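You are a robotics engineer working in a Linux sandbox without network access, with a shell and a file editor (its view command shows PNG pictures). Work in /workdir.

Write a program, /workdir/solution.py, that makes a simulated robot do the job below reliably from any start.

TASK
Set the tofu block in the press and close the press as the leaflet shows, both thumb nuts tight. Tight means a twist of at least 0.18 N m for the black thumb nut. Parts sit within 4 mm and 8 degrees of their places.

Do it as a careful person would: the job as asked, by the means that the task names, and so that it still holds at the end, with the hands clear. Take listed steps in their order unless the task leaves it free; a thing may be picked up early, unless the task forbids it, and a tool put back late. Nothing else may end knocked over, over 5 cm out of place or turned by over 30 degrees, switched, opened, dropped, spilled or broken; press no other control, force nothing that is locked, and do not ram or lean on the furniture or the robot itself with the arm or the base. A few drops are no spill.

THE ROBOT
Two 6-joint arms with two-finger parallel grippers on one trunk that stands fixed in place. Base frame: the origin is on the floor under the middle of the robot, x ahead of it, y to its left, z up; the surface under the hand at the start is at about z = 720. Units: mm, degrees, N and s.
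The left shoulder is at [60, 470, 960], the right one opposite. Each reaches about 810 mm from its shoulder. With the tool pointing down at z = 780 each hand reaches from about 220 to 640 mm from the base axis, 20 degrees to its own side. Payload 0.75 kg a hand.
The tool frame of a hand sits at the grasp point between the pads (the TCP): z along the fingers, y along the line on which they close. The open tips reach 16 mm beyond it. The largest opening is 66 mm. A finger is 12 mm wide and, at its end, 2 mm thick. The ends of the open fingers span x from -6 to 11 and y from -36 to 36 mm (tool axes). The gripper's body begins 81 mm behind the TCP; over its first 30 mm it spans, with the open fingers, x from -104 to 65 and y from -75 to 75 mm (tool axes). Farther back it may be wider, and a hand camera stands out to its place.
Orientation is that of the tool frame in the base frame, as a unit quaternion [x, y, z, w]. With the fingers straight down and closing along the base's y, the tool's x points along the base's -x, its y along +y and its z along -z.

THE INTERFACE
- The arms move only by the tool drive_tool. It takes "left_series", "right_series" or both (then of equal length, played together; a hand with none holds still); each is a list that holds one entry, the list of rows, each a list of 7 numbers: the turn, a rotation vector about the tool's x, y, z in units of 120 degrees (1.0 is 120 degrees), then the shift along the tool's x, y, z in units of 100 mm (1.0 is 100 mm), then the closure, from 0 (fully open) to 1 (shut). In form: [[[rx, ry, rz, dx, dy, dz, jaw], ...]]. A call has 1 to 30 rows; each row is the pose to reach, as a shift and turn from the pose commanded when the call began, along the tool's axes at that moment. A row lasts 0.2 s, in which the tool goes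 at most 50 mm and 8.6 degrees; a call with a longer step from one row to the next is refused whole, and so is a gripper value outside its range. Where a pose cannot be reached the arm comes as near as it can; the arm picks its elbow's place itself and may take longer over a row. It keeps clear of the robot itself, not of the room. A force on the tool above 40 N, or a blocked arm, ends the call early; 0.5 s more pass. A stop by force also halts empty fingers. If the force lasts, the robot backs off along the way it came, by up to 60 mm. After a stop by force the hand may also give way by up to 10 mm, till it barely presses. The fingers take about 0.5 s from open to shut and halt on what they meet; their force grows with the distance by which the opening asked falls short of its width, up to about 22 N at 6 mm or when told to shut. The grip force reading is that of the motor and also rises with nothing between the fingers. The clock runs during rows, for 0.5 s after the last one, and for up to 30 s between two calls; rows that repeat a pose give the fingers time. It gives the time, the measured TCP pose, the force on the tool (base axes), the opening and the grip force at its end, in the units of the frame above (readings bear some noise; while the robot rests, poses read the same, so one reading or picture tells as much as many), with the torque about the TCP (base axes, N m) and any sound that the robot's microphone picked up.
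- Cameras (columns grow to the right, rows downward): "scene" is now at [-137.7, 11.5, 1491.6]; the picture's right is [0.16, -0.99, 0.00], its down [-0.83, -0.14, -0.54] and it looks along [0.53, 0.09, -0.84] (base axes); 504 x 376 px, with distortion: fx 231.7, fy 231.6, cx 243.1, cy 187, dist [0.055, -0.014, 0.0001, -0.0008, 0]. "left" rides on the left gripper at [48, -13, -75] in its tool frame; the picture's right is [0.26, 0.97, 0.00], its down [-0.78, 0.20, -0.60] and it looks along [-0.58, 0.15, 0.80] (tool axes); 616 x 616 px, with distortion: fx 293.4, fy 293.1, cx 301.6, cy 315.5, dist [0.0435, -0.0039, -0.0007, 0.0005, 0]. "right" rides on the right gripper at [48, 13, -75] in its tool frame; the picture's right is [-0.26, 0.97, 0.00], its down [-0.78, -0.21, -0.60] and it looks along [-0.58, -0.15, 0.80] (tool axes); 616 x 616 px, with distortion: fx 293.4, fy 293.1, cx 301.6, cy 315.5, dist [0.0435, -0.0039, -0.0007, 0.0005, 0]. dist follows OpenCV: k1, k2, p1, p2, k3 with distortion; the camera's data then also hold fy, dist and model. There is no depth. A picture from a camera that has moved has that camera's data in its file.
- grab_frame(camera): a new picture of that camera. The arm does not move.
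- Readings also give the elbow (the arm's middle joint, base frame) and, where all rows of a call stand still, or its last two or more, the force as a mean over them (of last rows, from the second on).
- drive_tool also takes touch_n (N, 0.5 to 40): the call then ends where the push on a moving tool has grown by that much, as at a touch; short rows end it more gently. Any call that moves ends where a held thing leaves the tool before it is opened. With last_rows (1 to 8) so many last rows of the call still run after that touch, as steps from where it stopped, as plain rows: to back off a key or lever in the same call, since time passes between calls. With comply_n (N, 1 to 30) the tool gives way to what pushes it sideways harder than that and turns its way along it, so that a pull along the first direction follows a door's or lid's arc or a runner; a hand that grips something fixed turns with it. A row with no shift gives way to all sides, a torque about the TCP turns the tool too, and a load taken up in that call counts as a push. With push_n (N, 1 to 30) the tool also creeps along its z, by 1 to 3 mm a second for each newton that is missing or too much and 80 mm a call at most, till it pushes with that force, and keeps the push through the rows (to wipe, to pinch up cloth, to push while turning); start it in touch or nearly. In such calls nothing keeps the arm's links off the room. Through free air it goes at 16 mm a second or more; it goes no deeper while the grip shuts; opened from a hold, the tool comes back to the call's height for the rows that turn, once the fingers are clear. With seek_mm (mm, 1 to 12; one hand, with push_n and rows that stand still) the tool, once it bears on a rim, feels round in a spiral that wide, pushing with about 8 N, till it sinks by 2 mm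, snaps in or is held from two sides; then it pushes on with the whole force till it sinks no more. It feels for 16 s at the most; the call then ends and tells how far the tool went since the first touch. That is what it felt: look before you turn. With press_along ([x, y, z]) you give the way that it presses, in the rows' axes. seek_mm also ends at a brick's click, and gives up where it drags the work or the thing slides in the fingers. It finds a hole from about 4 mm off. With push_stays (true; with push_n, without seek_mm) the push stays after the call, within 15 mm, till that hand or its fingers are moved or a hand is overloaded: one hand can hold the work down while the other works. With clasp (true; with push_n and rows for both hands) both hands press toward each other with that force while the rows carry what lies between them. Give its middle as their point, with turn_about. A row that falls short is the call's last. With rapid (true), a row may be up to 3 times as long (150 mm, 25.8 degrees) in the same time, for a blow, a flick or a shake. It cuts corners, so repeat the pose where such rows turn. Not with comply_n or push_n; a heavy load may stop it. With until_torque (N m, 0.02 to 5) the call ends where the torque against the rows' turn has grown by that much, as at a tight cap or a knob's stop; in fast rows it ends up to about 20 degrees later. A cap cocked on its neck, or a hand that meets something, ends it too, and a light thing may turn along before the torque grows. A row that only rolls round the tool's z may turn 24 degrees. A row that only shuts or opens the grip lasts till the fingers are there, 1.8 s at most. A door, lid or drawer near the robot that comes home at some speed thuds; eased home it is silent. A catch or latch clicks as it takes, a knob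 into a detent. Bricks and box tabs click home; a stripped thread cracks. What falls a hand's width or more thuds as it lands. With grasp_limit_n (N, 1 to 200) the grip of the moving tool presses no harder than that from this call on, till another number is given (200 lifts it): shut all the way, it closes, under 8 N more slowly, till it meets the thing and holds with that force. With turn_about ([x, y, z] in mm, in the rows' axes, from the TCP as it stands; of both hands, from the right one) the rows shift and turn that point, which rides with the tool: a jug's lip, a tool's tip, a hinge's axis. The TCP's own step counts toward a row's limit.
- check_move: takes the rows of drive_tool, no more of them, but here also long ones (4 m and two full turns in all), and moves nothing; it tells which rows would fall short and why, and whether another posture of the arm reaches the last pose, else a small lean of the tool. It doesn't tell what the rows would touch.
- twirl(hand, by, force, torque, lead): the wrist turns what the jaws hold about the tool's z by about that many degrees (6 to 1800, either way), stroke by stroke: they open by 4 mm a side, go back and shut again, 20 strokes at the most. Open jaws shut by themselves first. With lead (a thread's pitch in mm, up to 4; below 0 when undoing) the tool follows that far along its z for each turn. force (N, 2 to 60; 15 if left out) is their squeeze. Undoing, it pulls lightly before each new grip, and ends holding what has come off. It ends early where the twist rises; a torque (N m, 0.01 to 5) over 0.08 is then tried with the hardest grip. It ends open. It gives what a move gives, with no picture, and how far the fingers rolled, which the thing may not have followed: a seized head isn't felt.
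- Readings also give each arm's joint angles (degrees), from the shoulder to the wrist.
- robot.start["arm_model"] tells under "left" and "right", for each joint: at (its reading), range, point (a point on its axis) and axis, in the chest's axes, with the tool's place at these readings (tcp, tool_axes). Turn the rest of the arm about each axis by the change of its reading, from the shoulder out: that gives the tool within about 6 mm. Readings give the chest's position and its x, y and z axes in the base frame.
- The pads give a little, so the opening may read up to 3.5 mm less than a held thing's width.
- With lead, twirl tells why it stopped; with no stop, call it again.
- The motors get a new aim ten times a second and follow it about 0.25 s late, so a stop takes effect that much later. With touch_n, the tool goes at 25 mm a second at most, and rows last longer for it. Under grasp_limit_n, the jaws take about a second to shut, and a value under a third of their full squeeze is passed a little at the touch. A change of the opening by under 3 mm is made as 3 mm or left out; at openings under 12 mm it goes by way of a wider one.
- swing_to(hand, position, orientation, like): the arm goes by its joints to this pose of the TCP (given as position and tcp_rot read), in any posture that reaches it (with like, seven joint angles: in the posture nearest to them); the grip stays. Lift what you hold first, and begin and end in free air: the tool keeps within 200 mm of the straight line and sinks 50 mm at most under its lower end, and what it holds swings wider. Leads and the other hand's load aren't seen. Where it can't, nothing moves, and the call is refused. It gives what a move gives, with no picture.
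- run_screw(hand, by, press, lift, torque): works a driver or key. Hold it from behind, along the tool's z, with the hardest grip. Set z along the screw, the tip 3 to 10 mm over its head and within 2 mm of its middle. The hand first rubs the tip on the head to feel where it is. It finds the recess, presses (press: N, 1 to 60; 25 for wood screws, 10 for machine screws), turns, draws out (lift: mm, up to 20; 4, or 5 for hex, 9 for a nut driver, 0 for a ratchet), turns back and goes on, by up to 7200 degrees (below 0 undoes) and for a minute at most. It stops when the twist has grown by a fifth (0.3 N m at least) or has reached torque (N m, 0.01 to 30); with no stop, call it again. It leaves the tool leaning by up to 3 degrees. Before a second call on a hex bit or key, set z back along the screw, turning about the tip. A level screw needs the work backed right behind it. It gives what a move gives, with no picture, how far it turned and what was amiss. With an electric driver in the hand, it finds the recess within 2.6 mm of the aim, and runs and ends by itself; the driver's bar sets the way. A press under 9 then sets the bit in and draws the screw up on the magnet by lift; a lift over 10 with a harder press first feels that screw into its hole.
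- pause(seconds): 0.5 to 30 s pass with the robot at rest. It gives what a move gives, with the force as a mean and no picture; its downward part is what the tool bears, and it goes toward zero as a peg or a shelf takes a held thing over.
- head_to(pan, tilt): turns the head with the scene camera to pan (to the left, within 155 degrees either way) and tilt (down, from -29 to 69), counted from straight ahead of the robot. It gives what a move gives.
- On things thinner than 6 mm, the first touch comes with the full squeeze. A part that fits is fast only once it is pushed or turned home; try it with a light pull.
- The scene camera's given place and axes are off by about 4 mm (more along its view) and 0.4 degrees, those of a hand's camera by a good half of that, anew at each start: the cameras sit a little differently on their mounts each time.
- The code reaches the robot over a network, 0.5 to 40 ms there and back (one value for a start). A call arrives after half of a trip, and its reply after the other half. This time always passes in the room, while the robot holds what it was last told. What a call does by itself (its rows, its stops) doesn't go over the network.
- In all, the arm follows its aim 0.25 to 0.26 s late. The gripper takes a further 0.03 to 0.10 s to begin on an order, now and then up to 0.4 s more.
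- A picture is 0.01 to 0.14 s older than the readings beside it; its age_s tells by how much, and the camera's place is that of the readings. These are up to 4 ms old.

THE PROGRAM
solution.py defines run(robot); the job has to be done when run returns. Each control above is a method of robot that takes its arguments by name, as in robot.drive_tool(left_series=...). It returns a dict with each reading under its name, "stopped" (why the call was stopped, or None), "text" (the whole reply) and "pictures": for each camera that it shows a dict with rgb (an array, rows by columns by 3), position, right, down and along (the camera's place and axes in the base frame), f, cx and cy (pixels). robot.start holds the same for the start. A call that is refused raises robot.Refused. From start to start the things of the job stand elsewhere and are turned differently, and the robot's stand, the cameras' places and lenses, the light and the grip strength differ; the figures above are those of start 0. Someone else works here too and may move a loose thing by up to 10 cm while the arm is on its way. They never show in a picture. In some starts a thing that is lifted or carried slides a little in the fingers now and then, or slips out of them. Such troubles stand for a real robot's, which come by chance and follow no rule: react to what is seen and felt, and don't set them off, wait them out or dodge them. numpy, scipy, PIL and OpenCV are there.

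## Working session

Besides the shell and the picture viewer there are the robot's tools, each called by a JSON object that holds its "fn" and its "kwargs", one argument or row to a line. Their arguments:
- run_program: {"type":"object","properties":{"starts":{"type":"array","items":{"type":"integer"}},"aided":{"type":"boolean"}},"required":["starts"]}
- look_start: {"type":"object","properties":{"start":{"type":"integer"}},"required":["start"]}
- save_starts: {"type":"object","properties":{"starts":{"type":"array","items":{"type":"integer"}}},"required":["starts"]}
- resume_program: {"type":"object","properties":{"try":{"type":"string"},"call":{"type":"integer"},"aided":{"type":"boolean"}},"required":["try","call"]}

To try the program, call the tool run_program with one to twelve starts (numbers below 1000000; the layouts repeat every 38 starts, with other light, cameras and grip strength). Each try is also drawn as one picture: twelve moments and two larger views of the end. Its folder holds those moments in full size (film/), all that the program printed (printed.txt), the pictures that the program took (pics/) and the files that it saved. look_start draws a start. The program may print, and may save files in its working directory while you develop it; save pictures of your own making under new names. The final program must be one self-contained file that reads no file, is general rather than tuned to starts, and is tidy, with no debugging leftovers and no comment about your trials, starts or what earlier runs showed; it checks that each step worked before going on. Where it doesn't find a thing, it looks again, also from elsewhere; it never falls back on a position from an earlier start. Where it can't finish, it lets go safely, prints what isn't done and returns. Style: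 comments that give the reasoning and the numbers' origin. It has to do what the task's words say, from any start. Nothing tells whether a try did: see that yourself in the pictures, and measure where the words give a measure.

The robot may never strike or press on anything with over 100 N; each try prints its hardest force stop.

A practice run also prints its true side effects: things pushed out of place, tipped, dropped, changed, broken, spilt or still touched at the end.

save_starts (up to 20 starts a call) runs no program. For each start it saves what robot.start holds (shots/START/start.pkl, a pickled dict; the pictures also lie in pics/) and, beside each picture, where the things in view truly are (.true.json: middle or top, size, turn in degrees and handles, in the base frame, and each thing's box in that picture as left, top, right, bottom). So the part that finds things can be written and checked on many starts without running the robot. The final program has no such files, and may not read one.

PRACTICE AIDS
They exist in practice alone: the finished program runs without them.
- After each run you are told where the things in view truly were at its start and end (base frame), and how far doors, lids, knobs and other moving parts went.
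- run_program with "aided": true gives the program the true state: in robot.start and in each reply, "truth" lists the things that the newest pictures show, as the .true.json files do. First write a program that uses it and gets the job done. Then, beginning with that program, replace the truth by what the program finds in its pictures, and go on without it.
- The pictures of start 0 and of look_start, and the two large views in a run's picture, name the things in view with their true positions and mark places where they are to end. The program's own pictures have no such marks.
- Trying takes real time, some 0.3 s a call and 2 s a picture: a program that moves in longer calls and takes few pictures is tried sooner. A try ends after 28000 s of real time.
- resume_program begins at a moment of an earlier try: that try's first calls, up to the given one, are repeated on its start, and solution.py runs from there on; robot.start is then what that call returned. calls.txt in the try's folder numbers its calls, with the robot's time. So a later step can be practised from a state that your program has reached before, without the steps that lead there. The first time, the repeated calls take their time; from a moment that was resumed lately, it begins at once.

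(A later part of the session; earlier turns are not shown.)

```bash
cd /workdir && cat src/e_world.py
```

```text
# ---------------------------------------------------------------- where things and hands truly are

TABLE, BOARD_TOP = 720.0, 729.0
# Shape, and the turn after which the thing looks the same (0: any).
KINDS = {'board': (board_shape, 360), 'base': (base_shape, 180), 'bar': (bar_shape, 180), 'basket': (basket_shape, 180),
         'tofu': (tofu_shape, 180), 'plate': (plate_shape, 180), 'nut': (nut_shape, 60), 'collar': (collar_shape, 0)}

# An arm's errors and their standard deviations: the joints' zeros, the part of these that changes
# from pose to pose, the sag under the arm's weight, and the camera's seat on the hand.
ZERO, SLACK, SAG, SEAT = slice(0, 6), slice(6, 12), slice(12, 18), slice(18, 24)
ARM_DOUBT = np.array([1, 1.5, 1.5, 2.5, 2.5, 2.5] + [0.12, 0.15, 0.2, 0.2, 0.2, 0.2]
                     + [0, 0.5, 0.5, 0.5, 0.5, 0] + [2.5, 2, 3, 0.25, 0.25, 0.25])


def gravity(q):
    """Torque of the arm's weight on each joint, as a share of its greatest."""
    fore = turn('y', q[1] + q[2])
    hand = fore @ turn('z', q[3]) @ turn('y', q[4])
    wrist = np.cross(hand[:, 2], [0, 0, -1])
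    elbow = 0.83 * fore[0, 2] + 0.17 * wrist[1]
    return np.array([0, 0.6 * np.sin(np.radians(q[1] + 11)) + 0.4 * elbow, elbow, wrist @ fore[:, 2], wrist @ hand[:, 1], 0])


class Thing:
    def __init__(self, kind, first):
        self.kind, self.slot = kind, slice(first, first + 6)
        self.shape, self.period = KINDS[kind][0](), KINDS[kind][1]
        self.T = None                                       # pose in the parent's frame, once it is found
        self.parent = None                                  # None for the room, an arm, or another thing
        self.seen = False                                   # in the newest picture
        self.sure = False                                   # a hand camera has confirmed it
        self.post = None                                    # once it is in the press: -1 or 1 on a post, else 0
        self.came_from = None                               # its pose when it was last taken up


class World:
    """A Kalman filter over the arms' errors and the things' poses, fed by the hand cameras."""

    def __init__(self, robot):
        self.robot = robot
        self.left, self.right = self.arms = [Arm(robot, 'left'), Arm(robot, 'right')]
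        kinds = ['base', 'board', 'bar', 'plate', 'tofu', 'basket', 'nut', 'nut', 'collar', 'collar']
        self.things = [Thing(kind, 48 + 6 * n) for n, kind in enumerate(kinds)]
        self.base, self.board, self.bar, self.plate, self.tofu, self.basket = self.things[:6]
        self.nuts, self.collars = self.things[6:8], self.things[8:]
        self.x = np.zeros(48 + 6 * len(kinds))
        self.P = np.diag(np.r_[ARM_DOUBT, ARM_DOUBT, np.zeros(6 * len(kinds))] ** 2)
        for n, arm in enumerate(self.arms):
            data = robot.start['pictures'][arm.side]
            axes = Rotation.from_matrix(np.c_[data['right'], data['down'], data['along']]).as_matrix()
            arm.slot, arm.looked_from = slice(24 * n, 24 * n + 24), arm.q
            arm.seat = inv(forward(arm.side, arm.q)) @ pose(data['position'], axes)

    # -- poses

    def joint_error(self, arm, q, x=None):
        e = (self.x if x is None else x)[arm.slot]
        return e[ZERO] + e[SLACK] + e[SAG] * gravity(q)

    def tool(self, arm, x=None):
        return forward(arm.side, arm.q + self.joint_error(arm, arm.q, x))

    def camera(self, arm, x=None):
        return self.tool(arm, x) @ from_six((self.x if x is None else x)[arm.slot][SEAT]) @ arm.seat

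    def where(self, body, x=None):
        if body is None or isinstance(body, Arm):
            return np.eye(4) if body is None else self.tool(body, x)
        return self.where(body.parent, x) @ body.T @ from_six((self.x if x is None else x)[body.slot])

    def known(self):
        return [thing for thing in self.things if thing.T is not None]

    def put(self, thing, T, doubt, parent=None):
        """Start anew on a thing: it is at T in the room, give or take doubt, and moves with parent."""
        thing.parent, thing.T = parent, inv(self.where(parent)) @ T
        self.x[thing.slot], self.P[thing.slot], self.P[:, thing.slot] = 0, 0, 0
        self.loosen(thing, doubt)

    def loosen(self, thing, doubt):
        self.P[thing.slot, thing.slot] += np.diag(np.square(doubt, dtype=float))

    # -- the filter

    def linear(self, arm, body):
        """A body's pose in an arm's camera, and how that changes with the filter's state."""
        T = inv(self.camera(arm)) @ self.where(body)
        used, link = set(range(arm.slot.start, arm.slot.stop)), body
        while link is not None:
            used |= set(range(link.slot.start, link.slot.stop))
            link = None if isinstance(link, Arm) else link.parent
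        rate = np.zeros((6, len(self.x)))
        for k in used:
            x = self.x.copy()
            x[k] += 0.01
            rate[:, k] = to_six(inv(T) @ inv(self.camera(arm, x)) @ self.where(body, x)) / 0.01
        return T, rate

    def measure(self, picture, arm, body, shape, start=None, reaches=(6, 4, 3, 2), least=0.62):
        """Fit a body in the picture. If its edges match, and the pose is a likely one, learn from it."""
        expected, rate = self.linear(arm, body)
        spread = rate @ self.P @ rate.T + 1e-6 * np.eye(6)
        if start is None:
            start = picture.near(shape, expected, spread)
        result = None if start is None else picture.fit(shape, expected, spread, start, reaches)
        if result is None:
            return False
        T, information, matched = result
        change = to_six(inv(expected) @ T)
        self.last = (matched, change @ np.linalg.solve(spread, change))
        if matched < least or change @ np.linalg.solve(spread, change) > 40:
            return False
        before = self.x.copy()
        for again in range(3):
            self.x = before + self.P @ rate.T @ np.linalg.solve(spread, change + rate @ (self.x - before))
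            if np.abs(change).max() < 1.5:
                break
            expected, rate = self.linear(arm, body)
            spread, change = rate @ self.P @ rate.T + 1e-6 * np.eye(6), to_six(inv(expected) @ T)
        gain = self.P @ rate.T
        self.P -= gain @ np.linalg.solve(np.eye(6) + information @ spread, information) @ gain.T
        self.P = (self.P + self.P.T) / 2
        for thing in self.known():
            thing.T = thing.T @ from_six(self.x[thing.slot])
            self.x[thing.slot] = 0
        return True

    def calibrate(self, arm, data):
        """Find the camera's seat from the outline of the open fingers."""
        picture, fingers = Picture(data), fingers_shape(arm.opening)
        T = inv(self.camera(arm)) @ self.tool(arm)
        _, start = picture.scan(fingers, T, grid(span(7, 0.7), span(6, 0.7), span(9, 1), [0], [0], [0]), 2)
        return self.measure(picture, arm, arm, fingers, start, (5, 4, 3, 2), 0.8)

    def blocks(self, view, thing, head=False):
        return [(other.shape, view @ self.where(other)) for other in self.known()
                if other not in (thing, self.board) and (other.sure or head)]

    def stage(self, picture, arm, thing):
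        """Tell the picture what may hide the thing."""
        view = inv(self.camera(arm))
        picture.blocks = self.blocks(view, thing) + [(picture.fingers, view @ self.tool(arm))]

    def observe(self, arm, data):
        """Take in a picture: follow up all known things in it."""
        keep = 0.9 * np.exp(-np.abs(arm.q - arm.looked_from).max() / 25)
        arm.looked_from, slack = arm.q, np.arange(len(self.x))[arm.slot][SLACK]
        self.x[slack] *= keep
        self.P[slack] *= keep
        self.P[:, slack] *= keep
        self.P[slack, slack] += (1 - keep ** 2) * ARM_DOUBT[SLACK] ** 2
        picture = Picture(data)
        picture.fingers = fingers_shape(arm.opening)
        for thing in self.known():
            self.stage(picture, arm, thing)
            self.last = None
            thing.seen = self.large(picture, thing, inv(self.camera(arm)) @ self.where(thing)) and self.measure(
                picture, arm, thing, thing.shape, least=0.62 if thing.sure else 0.7)
            thing.sure |= thing.seen
            thing.last = self.last
        return picture

    # -- finding things

    def resting(self, thing, place, yaw):
        """The poses in which a thing may lie about a place, each with its doubt."""
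        x, y = place[:2]
        if thing is self.board:
            return [(flat(x, y, TABLE, yaw), [4, 4, 0.1, 0.02, 0.02, 1])]
        if thing is self.base:
            return [(flat(x, y, BOARD_TOP, yaw), [8, 8, 0.1, 0.03, 0.03, 8])]
        if thing is self.bar:                               # on its rests, or beside them
            return [(flat(x, y, BOARD_TOP + 9, yaw), [8, 8, 3, 0.5, 0.5, 8])]
        outward = -unit(slopes(lambda p: self.on_board(p[None]), place)[0])
        over = -self.on_board(place)
        radius = np.max(apply(flat(0, 0, 0, yaw), thing.shape.cloud[thing.shape.cloud[:, 2] < 3]) @ outward)
        found = [(flat(x, y, z, yaw), [8, 8, 0.3, 0.2, 0.2, 8])
                 for z, fits in ((BOARD_TOP, over < 8), (TABLE, over > radius - 8)) if fits]
        if -8 < over < radius + 8:                          # tipped over the board's edge, with its rim on the table
            sine = (BOARD_TOP - TABLE) / (radius + np.clip(over, 3, radius))
            tipped = from_six(np.r_[x, y, TABLE + radius * sine, np.cross([0, 0, 1], outward) * np.degrees(np.arcsin(sine))])
            found.append((tipped @ flat(0, 0, 0, yaw), [8, 8, 3, 6, 6, 8]))
        return found

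    def on_board(self, points):
        """How far points lie within the board's outline."""
        return np.min([340, 165] - np.abs(apply(inv(self.where(self.board)), points)[..., :2]), axis=-1)

    def blobs(self, picture, view, thing):
        """Places where a patch of the thing's size and colour stands out, each with how plainly."""
        core = thing.shape.high[1]
        radius = np.linalg.norm(thing.shape.high[:2]) if thing.period > 60 else core
        cell = 4.0 if radius > 90 else 2.5
        xs, ys = 430 + span(270, cell), span(300 if thing is self.base else 560, cell)
        points = level(grid(xs, ys), BOARD_TOP + min(thing.shape.high[2] / 2, 20))
        seen = apply(view, points)
        pixels = picture.project(seen)
        valid = picture.inside(pixels)
        valid[valid] = picture.hidden(unit(seen[valid])) > np.linalg.norm(seen[valid], axis=1) + 25
        valid = cv2.erode(valid.reshape(len(xs), -1).astype(np.float32), np.ones((5, 5)))
        colour = cv2.remap(picture.feature(thing.shape.tone), pixels.reshape(len(xs), -1, 2).astype(np.float32), None, cv2.INTER_LINEAR)

        # Keep only what is narrower than the thing, with board and table each on its own level.
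        square, parts = np.ones((2 * int((1.3 * core + 8) / cell) + 1,) * 2), [valid > 0]
        if self.board.T is not None:
            eye = inv(view)[:3, 3]
            inside = self.on_board(eye + (points - eye) * (BOARD_TOP - eye[2]) / (points[0, 2] - eye[2])).reshape(valid.shape)
            parts = [(valid > 0) & (inside > 0), (valid > 0) & (inside <= 0)]
        ground = [cv2.dilate(cv2.erode(np.where(part, cv2.GaussianBlur(colour, (0, 0), 1), 9), square), square) for part in parts]
        colour = np.select(parts, [np.maximum(colour - g, 0) for g in ground])
        x, y = np.meshgrid(span(1.2 * radius + 14, cell), span(1.2 * radius + 14, cell))
        r = np.hypot(x, y)

        def mean(where):
            kernel = where.astype(np.float32) / where.sum()
            share = cv2.filter2D(valid, -1, kernel, borderType=cv2.BORDER_CONSTANT)
            return cv2.filter2D(colour * valid, -1, kernel, borderType=cv2.BORDER_CONSTANT) / (share + 1e-3), share

        # The patch must stand out from each side; a strip in the picture does so from two only.
        middle, share = mean(r <= core)
        ring = (r > 1.1 * radius + 4) & (r < 1.2 * radius + 14)
        sides = [mean(ring & (a > 2 * np.abs(b))) for a, b in ((x, y), (-x, y), (y, x), (-y, x))]
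        score = (middle - np.max([value * (part > 0.2) for value, part in sides], axis=0)) * share * (share > 0.45)
        if self.board.T is not None:                        # the leaflet and other tables lie beyond these bounds
            own = apply(inv(self.where(self.board)), points)
            score *= np.all(np.abs(own[:, :2]) < [460, 190], axis=1).reshape(score.shape)
        peaks = (score == cv2.dilate(score, np.ones((13, 13)))) & (score > 0.015)
        return sorted(zip(score[peaks], points[peaks.ravel()]), key=lambda pair: -pair[0])[:4]

    def candidates(self, picture, view, thing):
        """Score, pose and doubt of each place at which the picture seems to show a thing, the best first."""
        if thing is self.board:                             # the press stands on it, both along the table
            places, reach, size = [(1, self.where(self.base)[:3, 3])], 150, 150
            yaws = np.arange(-96, -83, 1)
        else:
            size = 2 * np.linalg.norm(thing.shape.high[:2])
            places, reach = self.blobs(picture, view, thing), 0.25 * size + 2
            yaws = np.arange(0, thing.period or 1, 5 if thing.period > 60 else 10)
        found = []
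        for plain, place in places:
            pixel = np.linalg.norm(apply(view, place)) / picture.focal[0]
            blur = max(0.8, 0.02 * size / pixel)
            shifts = span(reach, 1.2 * blur * pixel)
            moves = grid(shifts, shifts, [0], [0], [0], [0])
            scans = [(*picture.scan(thing.shape, view @ T, moves, blur), doubt)
                     for yaw in yaws for T, doubt in self.resting(thing, place, yaw)]
            score, T, doubt = max(scans, key=lambda scan: scan[0])
            if T is not None:
                found.append((score * plain / (plain + 0.3), inv(view) @ T, doubt))
        return sorted(found, key=lambda candidate: -candidate[0])

    def overview(self, data):
        """Find what is missing in a picture of the head camera. That is too coarse for a fit, and
        its errors of place and axes shift all that it finds alike."""
        picture = Picture(data)
        view = inv(pose(data['position'], np.c_[data['right'], data['down'], data['along']]))
        common = np.zeros((len(self.x), 2))
        for thing in self.things:
            if thing.T is None and (thing is self.base or self.base.T is not None):
                picture.blocks = self.blocks(view, thing, True)
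                for score, T, doubt in self.candidates(picture, view, thing):
                    if score > 0.07 and not self.clashes(thing, T):
                        self.put(thing, T, [4, 4, *doubt[2:]])
                        common[thing.slot.start:thing.slot.start + 3] = T[:2, :3].T * [8, 6]
                        break
        self.P += common @ common.T

    def find(self, picture, arm, thing):
        """Search a hand camera's picture for a thing that isn't known, or isn't where it was."""
        view = inv(self.camera(arm))
        self.stage(picture, arm, thing)
        kept = thing.T, thing.parent, self.P.copy()
        for score, T, doubt in self.candidates(picture, view, thing):
            if score > 0.05 and self.in_view(picture, thing, view @ T) > 0.6 and not any(o.sure for o in self.clashes(thing, T)):
                self.put(thing, T, doubt)
                if self.measure(picture, arm, thing, thing.shape, least=0.72):
                    thing.seen = thing.sure = True
                    for other in self.clashes(thing, self.where(thing)):
                        other.T = None
                    return True
                thing.T, thing.parent, self.P = kept[0], kept[1], kept[2].copy()
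        return False

    def review(self, picture, arm):
        """Search the picture for all loose things that are missing, or not where it should show them."""
        for thing in self.things:
            if thing.seen or thing.parent is not None or (thing is not self.base and self.base.T is None):
                continue
            self.stage(picture, arm, thing)
            if thing.T is None or (thing is not self.board and self.in_view(picture, thing, inv(self.camera(arm)) @ self.where(thing)) > 0.8):
                if not self.find(picture, arm, thing):
                    thing.T, thing.sure = thing.T if thing.sure or thing is self.base else None, False

    def large(self, picture, thing, T):
        """Does the thing, at the pose T in the camera, show large enough to be told?"""
        return thing.shape.high[1] * picture.focal[0] / np.linalg.norm(T[:3, 3]) > 7.5

    def in_view(self, picture, thing, T):
        """Share of a thing's top, at the pose T in the camera, that the picture would show."""
        shape = thing.shape
        points = apply(T, level(grid(*np.linspace(shape.low, shape.high, 7).T[:2]), min(shape.high[2], 30)))
        return self.large(picture, thing, T) * np.mean(picture.inside(picture.project(points))
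                                                       & (picture.hidden(unit(points)) > np.linalg.norm(points, axis=1)))

    def clashes(self, thing, T):
        """The known things in whose middle the thing would be at T."""
        def within(other):
            own = apply(inv(self.where(other)), T[:3, 3])
            return np.all(np.abs(own[:2]) < other.shape.high[:2] + 6) and -12 < own[2] < other.shape.high[2] - 3

        return [other for other in self.known() if self.board not in (thing, other) and other is not thing and within(other)]
```

```bash
cd /workdir && cat src/f_plan.py
```

```text
# ---------------------------------------------------------------- how to hold things, and where

REACH = 592                                                 # of the wrist; it leaves the elbow 25 degrees of bend
TIP = np.array([2.0, 0, 15.75])                             # the middle between the fingertips

# Per kind: the least opening that shows it held, the opening before and after, and the grip.
# Tofu keeps a dent from 7 N on, so it is squeezed by some 10 mm only. The base is pinched
# aslant, so a hard grip would tip it.
HOLD = {'base': (2, 26, (0, 6)), 'basket': (1, 22, (0, 200)), 'tofu': (43, 66, (44, 8.5, True)), 'plate': (12, 36, (0, 200)),
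        'bar': (26, 50, (0, 200)), 'collar': (21, 42, (0, 200)), 'nut': (27, 52, (0, 200))}

# Height of each part's underside in the closed press: floor 7, basket's bottom 4, tofu 36,
# plate with rib 28, bar 12, collar 10. Then the height at which it first meets what guides it.
SEATS = {'basket': (7, 13), 'tofu': (11, 53), 'plate': (47, 53), 'bar': (75, POST_TOP), 'collar': (87, POST_TOP), 'nut': (97, POST_TOP)}

RESTS = rests_shape()
Route = namedtuple('Route', 'cost arm grip end')


@cache
def grips(kind):
    """Tool poses in a thing's frame, each with its cost, the cheapest first. The fingers may lean
    about the line on which they close, since the pads stay flat, best so that the camera comes to
    look from above. Leaning across that line is a last resort."""
    leans, slants = (0, 6, -6, 12, -12, 18, -18, 24, -24, 30, -30), (0, 6, -6)
    if kind == 'base':                                      # by the middle of a long rim, leaning clear of the posts
        spots = [((x, 56 * k, 9), a, k * (1 if a else -1) * slant, abs(x) / 3 + slant)
                 for x in (0, 12, -12) for k in (1, -1) for a in (0, 180) for slant in (12, 18, 24, 30)]
        leans, slants = (0, 6, -6), (0,)
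    elif kind == 'basket':                                  # by a long wall, with most of it before the camera
        spots = [((32 * k, 31.5 * j, 27), 90 - 90 * k, 0, 0) for k in (1, -1) for j in (1, -1)]
    elif kind == 'bar':
        spots = [((x, 0, z), a, 0, abs(x) / 2.5 + 2 * z + 4) for x in (0, 12, -12, 24, -24) for z in (-2, 4) for a in (0, 180)]
    elif kind in ('tofu', 'plate'):                         # the tofu's fingers come to stand in the basket's slots
        spots = [((0, 0, 15 if kind == 'tofu' else 10), a, 0, 0) for a in (0, 180)]
    else:                                                   # a nut where it is narrowest to the touch
        spots = [((0, 0, 6 if kind == 'nut' else 3.5), a, 0, 0) for a in range(0, 360, 60 if kind == 'nut' else 15)]
        slants = (0,)
    tip = TIP * [0, 1, 1] if kind == 'nut' else TIP         # a nut has to lie on the wrist's axis
    found = [(cost + abs(lean) + 0.35 * lean + 5 * abs(more),
              pose(point, turn('z', azimuth) @ turn('x', slant + more) @ turn('y', -lean) @ DOWN) @ pose(-tip))
             for point, azimuth, slant, cost in spots for lean in leans for more in slants]
    return sorted(found, key=lambda pair: pair[0])


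def alike(thing, T):
    """The poses in which a thing looks as it does at T."""
    return [T @ flat(0, 0, 0, yaw) for yaw in range(0, 360, 15 if thing.period < 180 else 180)]


class Planner(World):
    """Chooses the arm, the grip and the places for each move."""

    def seat(self, thing, post=0):
        """Where a part belongs, with the base where it is now."""
        return self.where(self.base) @ pose((post * POST_X, 0, SEATS[thing.kind][0]))

    def obstacles(self, but):
        return [(thing.shape, self.where(thing) if thing.post is None else self.seat(thing, thing.post))
                for thing in self.known() if thing is not but and thing is not self.board]

    def strain(self, arm, T, thing, obstacles):
        """Cost of having the open hand at T: for a stretched arm, a wrist near its stops, little room."""
        long, q = stretch(arm.side, T), backward(arm.side, T)
        if not 230 < long < REACH or abs(q[5]) > 158 or not 18 < q[4] < 120 or abs(q[3]) > 75:
            return np.inf
        hand = hand_shape(HOLD[thing.kind][1])
        board = self.where(self.board)
        room = min(gap(hand, T, *other) for other in obstacles + [(RESTS, board)])
        points = apply(inv(board) @ T, hand.cloud)
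        room = min(room, np.min(205 + 0.25 * points[:, 2] - points[:, 1]))      # the leaflet leans back behind the board
        under = np.where(np.all(np.abs(points[:, :2]) < [342, 167], axis=1), BOARD_TOP - TABLE, 0)
        if room < 1 or np.any(points[:, 2] < under + 0.4):
            return np.inf
        return 3 * max(0, 10 - room) + 15 * max(0, 2.5 - room) + max(0, long - 575) / 3 + max(0, abs(q[5]) - 100) / 10

    def route(self, thing, start, goal, upright=False, obstacles=None):
        """The best arm, grip and goal pose to take a thing from start to goal, with the cost; or None."""
        obstacles, best = self.obstacles(thing) if obstacles is None else obstacles, None
        goals = [goal] if thing is self.base else alike(thing, goal)

        def strain(arm, T, G):                              # the hand must also clear the posts of a base that it holds
            return self.strain(arm, T @ G, thing, obstacles + [(thing.shape, T)] * (thing is self.base))

        for arm in self.arms:
            if max(np.linalg.norm(T[:2, 3] - SHOULDER[arm.side][:2]) for T in (start, goal)) > 780:
                continue
            for cost, G in grips(thing.kind):
                if best and cost >= best.cost or upright and cost > 0:
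                    break
                ends = sorted((end for end in goals if stretch(arm.side, end @ G) < REACH),
                              key=lambda end: abs(backward(arm.side, end @ G)[5]))
                cost += strain(arm, start, G) if ends else np.inf
                for end in ends[:12:1 + len(ends) // 8]:
                    if cost >= (best.cost if best else np.inf):
                        break
                    total = cost + strain(arm, end, G)
                    if total < (best.cost if best else np.inf):
                        best = Route(total, arm, G, end)
        return best

    def stopover(self, thing, goal, reserved=()):
        """A route to a free place from which the goal (if any) can be reached in one go.
        The reserved shapes are kept clear, too."""
        board, start = self.where(self.board), self.where(thing)
        radius = np.linalg.norm(thing.shape.high[:2]) if thing.period > 60 else thing.shape.high[1]
        margin = min(radius, thing.shape.high[1] + 20) + 6
        places = apply(board, level(grid(span(340 - margin, 12), span(165 - margin, 12)), 9))
        taken = self.obstacles(thing) + list(reserved)
        taken += [(RESTS, board)]
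        room = np.min([np.linalg.norm(np.maximum(np.abs(apply(inv(T), places) - (s.low + s.high) / 2) - (s.high - s.low) / 2, 0)[:, :2], axis=1)
                       for s, T in taken], axis=0) - radius

        def beyond(points, arm):
            return np.maximum(np.linalg.norm(points[..., :2] - SHOULDER[arm.side][:2], axis=-1) - 565, 0)

        cost = np.min([beyond(places, arm) + beyond(start[:3, 3], arm) for arm in self.arms], axis=0)
        if goal is not None:
            cost += 2 * np.min([beyond(places, arm) + beyond(goal[:3, 3], arm) for arm in self.arms], axis=0)
        cost += 2 * np.maximum(35 - room, 0) + 0.03 * np.linalg.norm(places - start[:3, 3], axis=1) + np.where(room > 8, 0, np.inf)
        if goal is not None and thing.period < 180 and self.bar.post is not None and thing.parent is None:
            places = np.r_[places, apply(self.seat(self.bar), [(x, 0, 12) for x in (0, 22, -22)])]
            cost = np.r_[cost, [30, 31, 31]]                # both arms reach the middle of the fitted bar
        best = None
        for tried in range(30):
            k = cost.argmin()
            if cost[k] == np.inf or best and tried > 4:
                break
            cost[np.linalg.norm(places - places[k], axis=1) < 20] = np.inf
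            for yaw in (0,) if thing.period < 180 else (0, 45, 90, 135):
                there = self.route(thing, start, flat(*places[k], yaw_of(start) + yaw))
                onward = there and (goal is None or self.route(thing, there.end, goal, thing.kind == 'nut', taken[:-1]))
                if onward:
                    there = there._replace(cost=there.cost + (0 if goal is None else onward.cost))
                    best = there if not best or there.cost < best.cost else best
        return best

    def workable(self, T, reach):
        """With the base at T, can upright hands set the tofu and turn both nuts, and can the bar get there?"""
        def within(arm, point):
            return stretch(arm.side, downward(apply(T, point), 0)) < reach

        def far(arm, U):
            return np.linalg.norm(U[:2, 3] - SHOULDER[arm.side][:2])

        return (any(within(arm, (0, 0, 45)) and far(arm, self.where(self.tofu)) < 690 for arm in self.arms)
                and all(any(within(arm, (x, 0, POST_TOP + 25)) for arm in self.arms) for x in (POST_X, -POST_X))
                and any(max(far(arm, T), far(arm, self.where(self.bar))) < reach + 90 for arm in self.arms))

    def work_place(self):
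        """The nearest workable place for the base, as a route, with the loose things that are in the way of it
        and the shapes that the base and the hand take on that way."""
        board, start = self.where(self.board), self.where(self.base)
        fixed = [(RESTS, board)] + [(self.bar.shape, self.where(self.bar))] * (self.bar.parent is None)
        loose = [thing for thing in self.known() if thing.parent is None and thing not in (self.base, self.board, self.bar)]
        yaw = yaw_of(start) + wrap(yaw_of(board) - yaw_of(start), 180)
        goals = [flat(*place, yaw) for place in apply(board, level(grid(span(235, 8), span(104, 8)), 9))]
        goals = sorted((T for T in goals if self.workable(T, REACH - 9)), key=lambda T: np.linalg.norm(T[:3, 3] - start[:3, 3]))
        best = None
        for goal in goals[:60]:
            way = [flat(*(start[:3, 3] + f * (goal[:3, 3] - start[:3, 3])), yaw_of(start) + f * (yaw - yaw_of(start))) for f in (0.33, 0.67, 1)]
            if min(gap(self.base.shape, T, *other) for T in way for other in fixed) < 10:
                continue
            route = self.route(self.base, start, goal, obstacles=fixed[1:])
            if route:
                swept = [(self.base.shape, T) for T in way] + [(hand_shape(26), T @ route.grip) for T in [start] + way]
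                blocking = [thing for thing in loose if min(gap(thing.shape, self.where(thing), *s) for s in swept) < 9]
                cost = route.cost / 2 + np.linalg.norm(goal[:3, 3] - start[:3, 3]) + 60 * len(blocking)
                if not best or cost < best[0]:
                    best = (cost, route, blocking, swept)
        return best and best[1:]
```

```bash
cd /workdir && cat src/g_move.py
```

```text
# ---------------------------------------------------------------- moving hands and things

SAFE = 900.0                                                # height of the TCP at which a load clears the posts

# How far a load may shift and turn about the fingertips (tool axes): as the fingers shut on it,
# from one picture to the next, and when it slides. The flat pads leave it free in their plane only.
SEIZED, CARRIED, SLID = [1.5, 2, 1.5, 1.5, 3, 4], [0.5, 0.1, 0.5, 0.15, 1, 0.15], [5, 0.5, 5, 1, 10, 1]


def raised(T, height):
    return pose((0, 0, height)) @ T


def parked(side):
    """Beside the board, out of the head camera's and the other hand's way."""
    return downward((300, 430 if side == 'left' else -430, 1000), 0)


class Hands(Planner):
    """Moves that go by what the cameras have shown."""

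    def load(self, arm):
        return next((thing for thing in self.known() if thing.parent is arm), None)

    def slide(self, load, doubt):
        about = inv(load.T) @ pose(TIP)
        rate = slopes(lambda v: to_six(about @ from_six(v) @ inv(about)), np.zeros(6)) * doubt
        self.P[load.slot, load.slot] += rate @ rate.T

    def jostle(self):
        """A touch may have shifted the press, and its parts within their play."""
        self.loosen(self.base, [0.5, 0.5, 0, 0, 0, 0.2])
        for thing in self.known():
            if thing.parent is self.base:
                self.loosen(thing, [0.4, 0.4, 0.3, 0.3, 0.3, 0.3])

    def look(self, arm):
        data, load = self.robot.grab_frame(camera=arm.side)['pictures'][arm.side], self.load(arm)
        self.tofu.shape = tofu_shape(min(56, arm.opening + 1) if load is self.tofu else 56)     # it squashes
        if load:
            self.slide(load, CARRIED)
        picture = self.observe(arm, data)
        if load and not load.seen:
            self.slide(load, SLID)
            self.stage(picture, arm, load)
            load.seen = self.measure(picture, arm, load, load.shape)
        self.review(picture, arm)

    def joints(self, arm, T, roll=0.0):
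        """The readings at which the tool truly is at T."""
        true = backward(arm.side, within_reach(arm.side, T, 599), roll)
        return true - self.joint_error(arm, true - self.joint_error(arm, true))

    def go(self, arm, *poses, step=35.0, learn=0.3):
        """Straight from pose to pose."""
        path = [arm.q]
        for T in poses:
            path += arm.line(path[-1], self.joints(arm, T), step)
        arm.follow(path[1:], learn)

    def clear(self, arm, start, goal):
        """Does a hand with its load pass all things on the way between two poses? It strays by up to 7 mm."""
        load = self.load(arm)
        path = arm.line(self.joints(arm, start), self.joints(arm, goal), 15)
        return all(gap(shape, forward(arm.side, q + self.joint_error(arm, q)) @ T, *other) > 14 for q in path
                   for shape, T in ((load.shape, load.T), (hand_shape(round(arm.opening)), np.eye(4)))
                   for other in self.obstacles(load) + [(RESTS, self.where(self.board))])

    def travel(self, arm, T):
        """Up, over all things and down to T; the other hand makes way first. A load is carried
        no higher than it must be, so that it would not fall far."""
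        other = self.arms[arm is self.left]
        if np.linalg.norm(self.tool(other)[:3, 3] - parked(other.side)[:3, 3]) > 60:
            self.park(other)
        now = self.tool(arm)
        if np.linalg.norm(now[:2, 3] - T[:2, 3]) < 15 and np.linalg.norm(rotvec(inv(now) @ T)) < 12:
            return self.go(arm, T)
        for height in [*np.arange(min(now[2, 3], T[2, 3]), SAFE, 20)] * bool(self.load(arm)) + [SAFE]:
            over = [raised(U, max(0, height - U[2, 3])) for U in (now, T)]
            if height == SAFE or self.clear(arm, *over):
                return self.go(arm, *over, T, step=25 if self.load(arm) else 40)

    def park(self, arm):
        now = self.tool(arm)
        self.go(arm, raised(now, max(0, SAFE + 30 - now[2, 3])), parked(arm.side), step=42)

    def settle(self, arm, goal, point, within):
        """Bring a point of the tool plumb over its goal, and the tool to the goal's heading.
        Returns whether it was there already.

        The wrist does that alone: its joints stick far less than the big ones, and a millimetre
        costs only 0.3 degrees of tilt.
        """
        def miss(wrist):
            q = np.r_[arm.q[:3], wrist]
            T = forward(arm.side, q + self.joint_error(arm, q))
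            return np.r_[(apply(T, point) - apply(goal, point))[:2], rotvec(T @ inv(goal))[2]]

        for tries in range(4):
            now = miss(arm.q[3:])
            print('   settle', now.round(2), 'z', round(self.tool(arm)[2, 3] - goal[2, 3], 1))
            if np.linalg.norm(now) < within:
                break
            arm.follow([np.r_[arm.q[:3], arm.q[3:] - np.linalg.solve(slopes(miss, arm.q[3:]), now)]], learn=0.03)
        return tries == 0

    def sink(self, arm, goal, point, step=6.0):
        """Bring a point of the tool down to its goal, with the tool turned as it is. Returns how far short it stays."""
        now = self.tool(arm)
        self.go(arm, pose(apply(goal, point) - apply(now, point)) @ now, step=step, learn=0)
        miss = apply(self.tool(arm), point) - apply(goal, point)
        print('   sink', miss.round(2), arm.reply[arm.side + '_force'])
        return miss[2]

    def pick(self, arm, thing, G):
        """Take a thing with the grip G."""
        least, opening, grip = HOLD[thing.kind]
        planned = self.where(thing) @ G
        depth = min(thing.shape.high[2], 19 if thing is self.base else 99) - apply(G, TIP)[2]
        self.travel(arm, planned @ pose((0, 0, -depth - 70)))
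        for height in (depth + 70, depth + 8):
            if height < depth + 70:
                self.go(arm, self.where(thing) @ G @ pose((0, 0, -height)), step=12)
            self.look(arm)
            change = to_six(inv(planned) @ self.where(thing) @ G) if thing.seen else None
            if change is None or np.linalg.norm(change[:3]) > 12 or np.linalg.norm(change[3:]) > 8:
                raise Setback('the %s is not as it was' % thing.kind)
            arm.grip(opening)
        goal = self.where(thing) @ G
        self.settle(arm, goal @ pose((0, 0, -height)), TIP, 1.2)
        if self.sink(arm, goal, TIP) > 5:
            raise Setback('the fingers do not get round the %s' % thing.kind)
        thing.came_from = self.where(thing)
        self.put(thing, thing.came_from, [0.1] * 6, arm)
        self.slide(thing, SEIZED)
        arm.grip(*grip)
        print('   gripped', arm.opening, arm.reply[arm.side + '_grip_force'])
        if not least < arm.opening < least + 10:
            raise Setback('the fingers have missed the %s' % thing.kind)

    def above(self, thing, goal):
        """How far the highest corner of a thing's underside is over its goal."""
        corners = level(rectangle(*thing.shape.high[:2] * (1 if thing.period > 60 else 0.5)), 0)
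        return apply(inv(goal) @ self.where(thing), corners)[:, 2].max()

    def watch(self, arm, thing, support):
        """Look at the load and at what it is to be set on."""
        for _ in range(2):
            self.look(arm)
            if thing.seen and (support is self.board or support.seen):
                return
        raise Setback('the %s is not where it was' % (support if thing.seen else thing).kind)

    def hover(self, arm, thing, support, spot, height):
        """Bring the load to a height plumb over a spot, which is a pose in the support's frame."""
        def goal():
            return raised(self.where(support) @ spot, height) @ inv(thing.T)

        self.go(arm, goal(), step=8)
        for _ in range(2):
            self.watch(arm, thing, support)
            if self.settle(arm, goal(), thing.T[:3, 3], 0.8 if support is self.base else 4):
                break

    def lower(self, arm, thing, support, spot, height):
        self.sink(arm, raised(self.where(support) @ spot, height) @ inv(thing.T), thing.T[:3, 3], 3.5)
        self.jostle()
        self.watch(arm, thing, support)
        return self.above(thing, self.where(support) @ spot)

    def bring(self, arm, thing, support, spot, height):
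        """Lift the load and carry it to a height over a spot."""
        self.go(arm, raised(self.tool(arm), 30), step=8)
        self.watch(arm, thing, self.board)
        self.travel(arm, raised(self.where(support) @ spot, height) @ inv(thing.T))
        self.watch(arm, thing, support)

    def place(self, arm, thing, support, spot, entry=0):
        """Set the load on a spot; entry is the height over it at which it has to find its way in.
        The arm is soft, so it presses with a few newtons only where the load catches on an edge."""
        self.bring(arm, thing, support, spot, entry + 30)
        for _ in range(4):
            self.hover(arm, thing, support, spot, entry + 8)
            if entry > 10 and self.lower(arm, thing, support, spot, entry - 9) > entry - 2.5:
                continue
            if self.lower(arm, thing, support, spot, -1.5) < (3.5 if 0 < entry < 10 else 5):
                return self.release(arm, thing, support)
        raise Setback('the %s does not go home' % thing.kind)

    def release(self, arm, thing, support):
        T = self.where(thing)
        if support is self.board:
            self.put(thing, *self.resting(thing, T[:3, 3], yaw_of(T))[0])
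        else:
            self.put(thing, T, [1.5] * 6, support)
        arm.grip(HOLD[thing.kind][1])
        self.go(arm, self.tool(arm) @ pose((0, 0, -60)), step=15)
        arm.grip(66)
        self.look(arm)
```

```bash
cd /workdir && cat devlog.py exp5.py exp9.py
```

```text
# ---- dev logging
import pickle, time, os
np.set_printoptions(precision=2, suppress=True, linewidth=200)
NAMES = {'tofu press base': 'base', 'press basket': 'basket', 'tofu block': 'tofu', 'pressing plate': 'plate', 'cross bar': 'bar', 'white collar': 'collar', 'black thumb nut': 'nut','grey prep board':'board'}
class Spy:
    def __init__(s, robot):
        s.r=robot; s.start=robot.start; s.Refused=robot.Refused; s.n=0; s.last=None; s.t=0
    def __getattr__(s,name):
        f=getattr(s.r,name)
        def call(**kw):
            s.n+=1; rep=f(**kw); s.last=rep; s.t=rep.get('time_s',s.t)
            if rep.get('stopped'): print('   [%d] %s STOPPED: %s'%(s.n,name,rep['stopped']))
            if 'sound' in rep['text'].lower() or 'hear' in rep['text'].lower(): print('   [%d] sound'%s.n,[l for l in rep['text'].split('\n') if 'sound' in l.lower() or 'hear' in l.lower()])
            return rep
        return call
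LOG=[]
_observe=World.observe
def observe(self,arm,data):
    state=dict(x=self.x.copy(),P=self.P.copy(),looked=[a.looked_from for a in self.arms],things=[(t.T,None if t.parent is None else t.parent.side if isinstance(t.parent,Arm) else self.things.index(t.parent),t.sure) for t in self.things],q=[a.q for a in self.arms],seat=[a.seat for a in self.arms])
    pic=_observe(self,arm,data)
    truth=self.robot.last.get('truth')
    C=inv(self.camera(arm))
    LOG.append(dict(side=arm.side,pic=data,truth=truth,q=arm.q.copy(),opening=arm.opening,state=state,call=self.robot.n,
        poses=[(t.kind,C@self.where(t)) for t in self.known()],tool=C@self.tool(arm)))
    s='  pic%d [%d] %s z%.0f '%(len(LOG)-1,self.robot.n,arm.side[0],self.tool(arm)[2,3])+' '.join('%s%.2f%s'%(t.kind[:4],t.last[0],'' if t.seen else '!') for t in self.known() if getattr(t,'last',None))
    held=[t for t in self.known() if t.parent is arm]
    if held:
        t=held[0]; E=inv(self.where(self.base))@self.where(t); s+=' | held %s rel %s'%(to_six(inv(getattr(self,'G',np.eye(4))@np.eye(4))@inv(t.T)).round(1),np.r_[E[:3,3],wrap(yaw_of(E),180),tilt_of(E)].round(1))
        if truth:
            tp=[(NAMES[u['name']],flat(*u['centre'][:2],u['foot_top_z'][0],u['yaw'])) for u in truth if u['name'] in NAMES]
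            B=[P for k,P in tp if k=='base']; H=[P for k,P in tp if k==t.kind]
            if B: self.trueB=B[0]
            if H and hasattr(self,'trueB'):
                B=self.trueB
                if abs(wrap(yaw_of(B)-yaw_of(self.where(self.base))))>90: B=B@flat(0,0,0,180)
                F=min((inv(B)@P for P in H),key=lambda F:np.linalg.norm(F[:3,3]-E[:3,3])); s+=' true %s'%np.r_[F[:3,3],wrap(yaw_of(F),180)].round(1)
    print(s)
    return pic
World.observe=observe
import builtins
OUT=open('out.txt','w')
def print(*a): builtins.print(*a,file=OUT,flush=True)
_run=run
def run(robot):
    t0=time.time(); spy=Spy(robot)
    try: _run(spy)
    finally:
        for l in LOG: l['pic']=dict(l['pic'],rgb=cv2.imencode('.png',l['pic']['rgb'])[1])
        pickle.dump(LOG,open('log.pkl','wb')); builtins.print('calls',spy.n,'pics',len(LOG),'sim %.0f real %.0f'%(spy.t,time.time()-t0))

def checkpoint(w,name):
    st=dict(x=w.x,P=w.P,n=w.robot.n,arms=[{k:v for k,v in a.__dict__.items() if k not in('robot','reply')} for a in w.arms],
        things=[({k:v for k,v in t.__dict__.items() if k not in('shape','parent')},None if t.parent is None else (w.arms+w.things).index(t.parent)) for t in w.things],
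        extra={k:v for k,v in w.__dict__.items() if k not in('x','P','robot','arms','things','left','right','base','board','bar','plate','tofu','basket','nuts','collars') and isinstance(v,(int,float,np.ndarray,str,tuple))})
    pickle.dump(st,open('ck_%s.pkl'%name,'wb')); print('== checkpoint',name,'call',w.robot.n,'t',w.robot.t)
def restore(cls,robot,path):
    class F: start=pickle.load(open('/workdir/shots/0/start.pkl','rb'))
    w=cls(F); st=pickle.load(open(path,'rb')); w.robot=robot; robot.n=st['n']; w.x,w.P=st['x'],st['P']; w.__dict__.update(st['extra'])
    for a,d in zip(w.arms,st['arms']): a.__dict__.update(d); a.robot=robot
    for t,(d,p) in zip(w.things,st['things']): t.__dict__.update(d); t.parent=None if p is None else (w.arms+w.things)[p]
    return w

def run(robot):
    w=Hands(robot)
    for a in w.arms: a.swing(backward(a.side,parked(a.side)))
    robot.head_to(pan=0,tilt=55)
    w.overview(robot.grab_frame(camera='scene')['pictures']['scene'])
    for a in w.arms:
        m=1 if a.side=='left' else -1
        for k,(p,yaw) in enumerate((((400,330,1000),-90),((400,130,1000),-90),((380,80,960),-20),((470,230,970),0),((330,300,980),0))):
            w.travel(a,downward((p[0],m*p[1],p[2]),m*yaw))
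            if k==0: print('cal',w.calibrate(a,robot.grab_frame(camera=a.side)['pictures'][a.side]))
            w.look(a)
    k=np.sign(w.where(w.base)[1,0])
    seq=[(t,0) for t in (w.basket,w.tofu,w.plate,w.bar)]+list(zip(sorted([c for c in w.collars if c.T is not None],key=lambda t:t.T[1,3]),(-k,k)))
    for n,(t,post) in enumerate(seq):
        checkpoint(w,str(n))
        rt=w.route(t,w.where(t),w.seat(t,post))
        print(t.kind,rt and (rt[0],rt[1].side,to_six(rt[2])))
        if not rt: continue
        _,a,G,end=rt; w.G=G
        w.pick(a,t,G); rel=inv(w.where(w.base))@end
        w.go(a,raised(w.tool(a),30),step=10)
        w.place(a,t,lambda:w.where(w.base)@rel,SEATS[t.kind][1]-SEATS[t.kind][0])
        w.release(a,t,w.base)
        print('   placed',to_six(inv(rel)@t.T))
    checkpoint(w,'end')
    for a in w.arms: w.park(a)

def run(robot):
    w=restore(Hands,robot,'/workdir/runs/019_start15/ck_end.pkl')
    def st(tag): print(tag,'q',a.q.round(1),'lag',round(a.aim[5]-a.q[5],2),a.reply[a.side+'_moment'],a.reply[a.side+'_force'],a.opening)
    def centre(t):
        a.roll(-a.q[5]); w.loosen(t,[0.2,0.2,1.5,0.2,0.2,20]); w.loosen(w.base,[2,2,0,0,0,2]); w.look(a)
        print('   nut',t.seen,to_six(t.T).round(1),to_six(w.where(w.base))[[0,1,5]].round(1),[(u['centre'],u['foot_top_z'][0]-729,u['yaw']) for u in robot.last['truth'] if 'nut' in u['name'] and u['centre'][2]>800])
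        goal=downward(apply(w.where(t),(0,0,6+15.75)),0); goal=goal@flat(0,0,0,rotvec(inv(goal)@w.tool(a))[2])
        if abs(w.tool(a)[2,3]-goal[2,3])>2: w.go(a,goal,step=4,learn=0)
        w.settle(a,goal,TIP*[0,1,1],0.8)
        return wrap(yaw_of(inv(w.tool(a))@w.where(t))+a.q[5]+135,60)-135-a.q[5]
    k=np.sign(w.where(w.base)[1,0])
    for n in range(2):
        t=max([u for u in w.nuts if u.post is None],key=lambda t:t.T[1,3])
        _,a,G,end=w.route(t,w.where(t),w.seat(t,k),True); w.G=G; rel=inv(w.where(w.base))@end
        w.pick(a,t,G); w.bring(a,t,w.base,rel,40); w.hover(a,t,w.base,rel,18)
        print(w.lower(a,t,w.base,rel,5)); st('on')
        a.roll(160-a.q[5]); st('fwd'); w.slide(t,[1,0.2,1,0.5,2,5]); w.jostle(); w.look(a); print(w.above(t,w.where(w.base)@rel))
        w.put(t,w.where(t),[1]*6,w.base); t.post=k; k=-k
        a.grip(52); st('open')
        for s in range(8):
            back=centre(t); left=(t.T[2,3]-97.8)/1.25*360
            if left<60: break
            a.roll(back); a.grip(0); st('grip'); a.roll(min(290,left)); st('turned'); a.grip(52)
        if n==0: w.go(a,raised(w.tool(a),60),step=15); a.grip(66)
    w.back=back
    checkpoint(w,'both')
    a.roll(back); a.grip(0); w.go(a,raised(w.tool(a),-4),step=3,learn=0); st('press')
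    for s in range(19):
        a.roll(15); st(s)
        if abs(a.reply[a.side+'_moment'][2])>0.4: break
    a.grip(52); centre(t)
```

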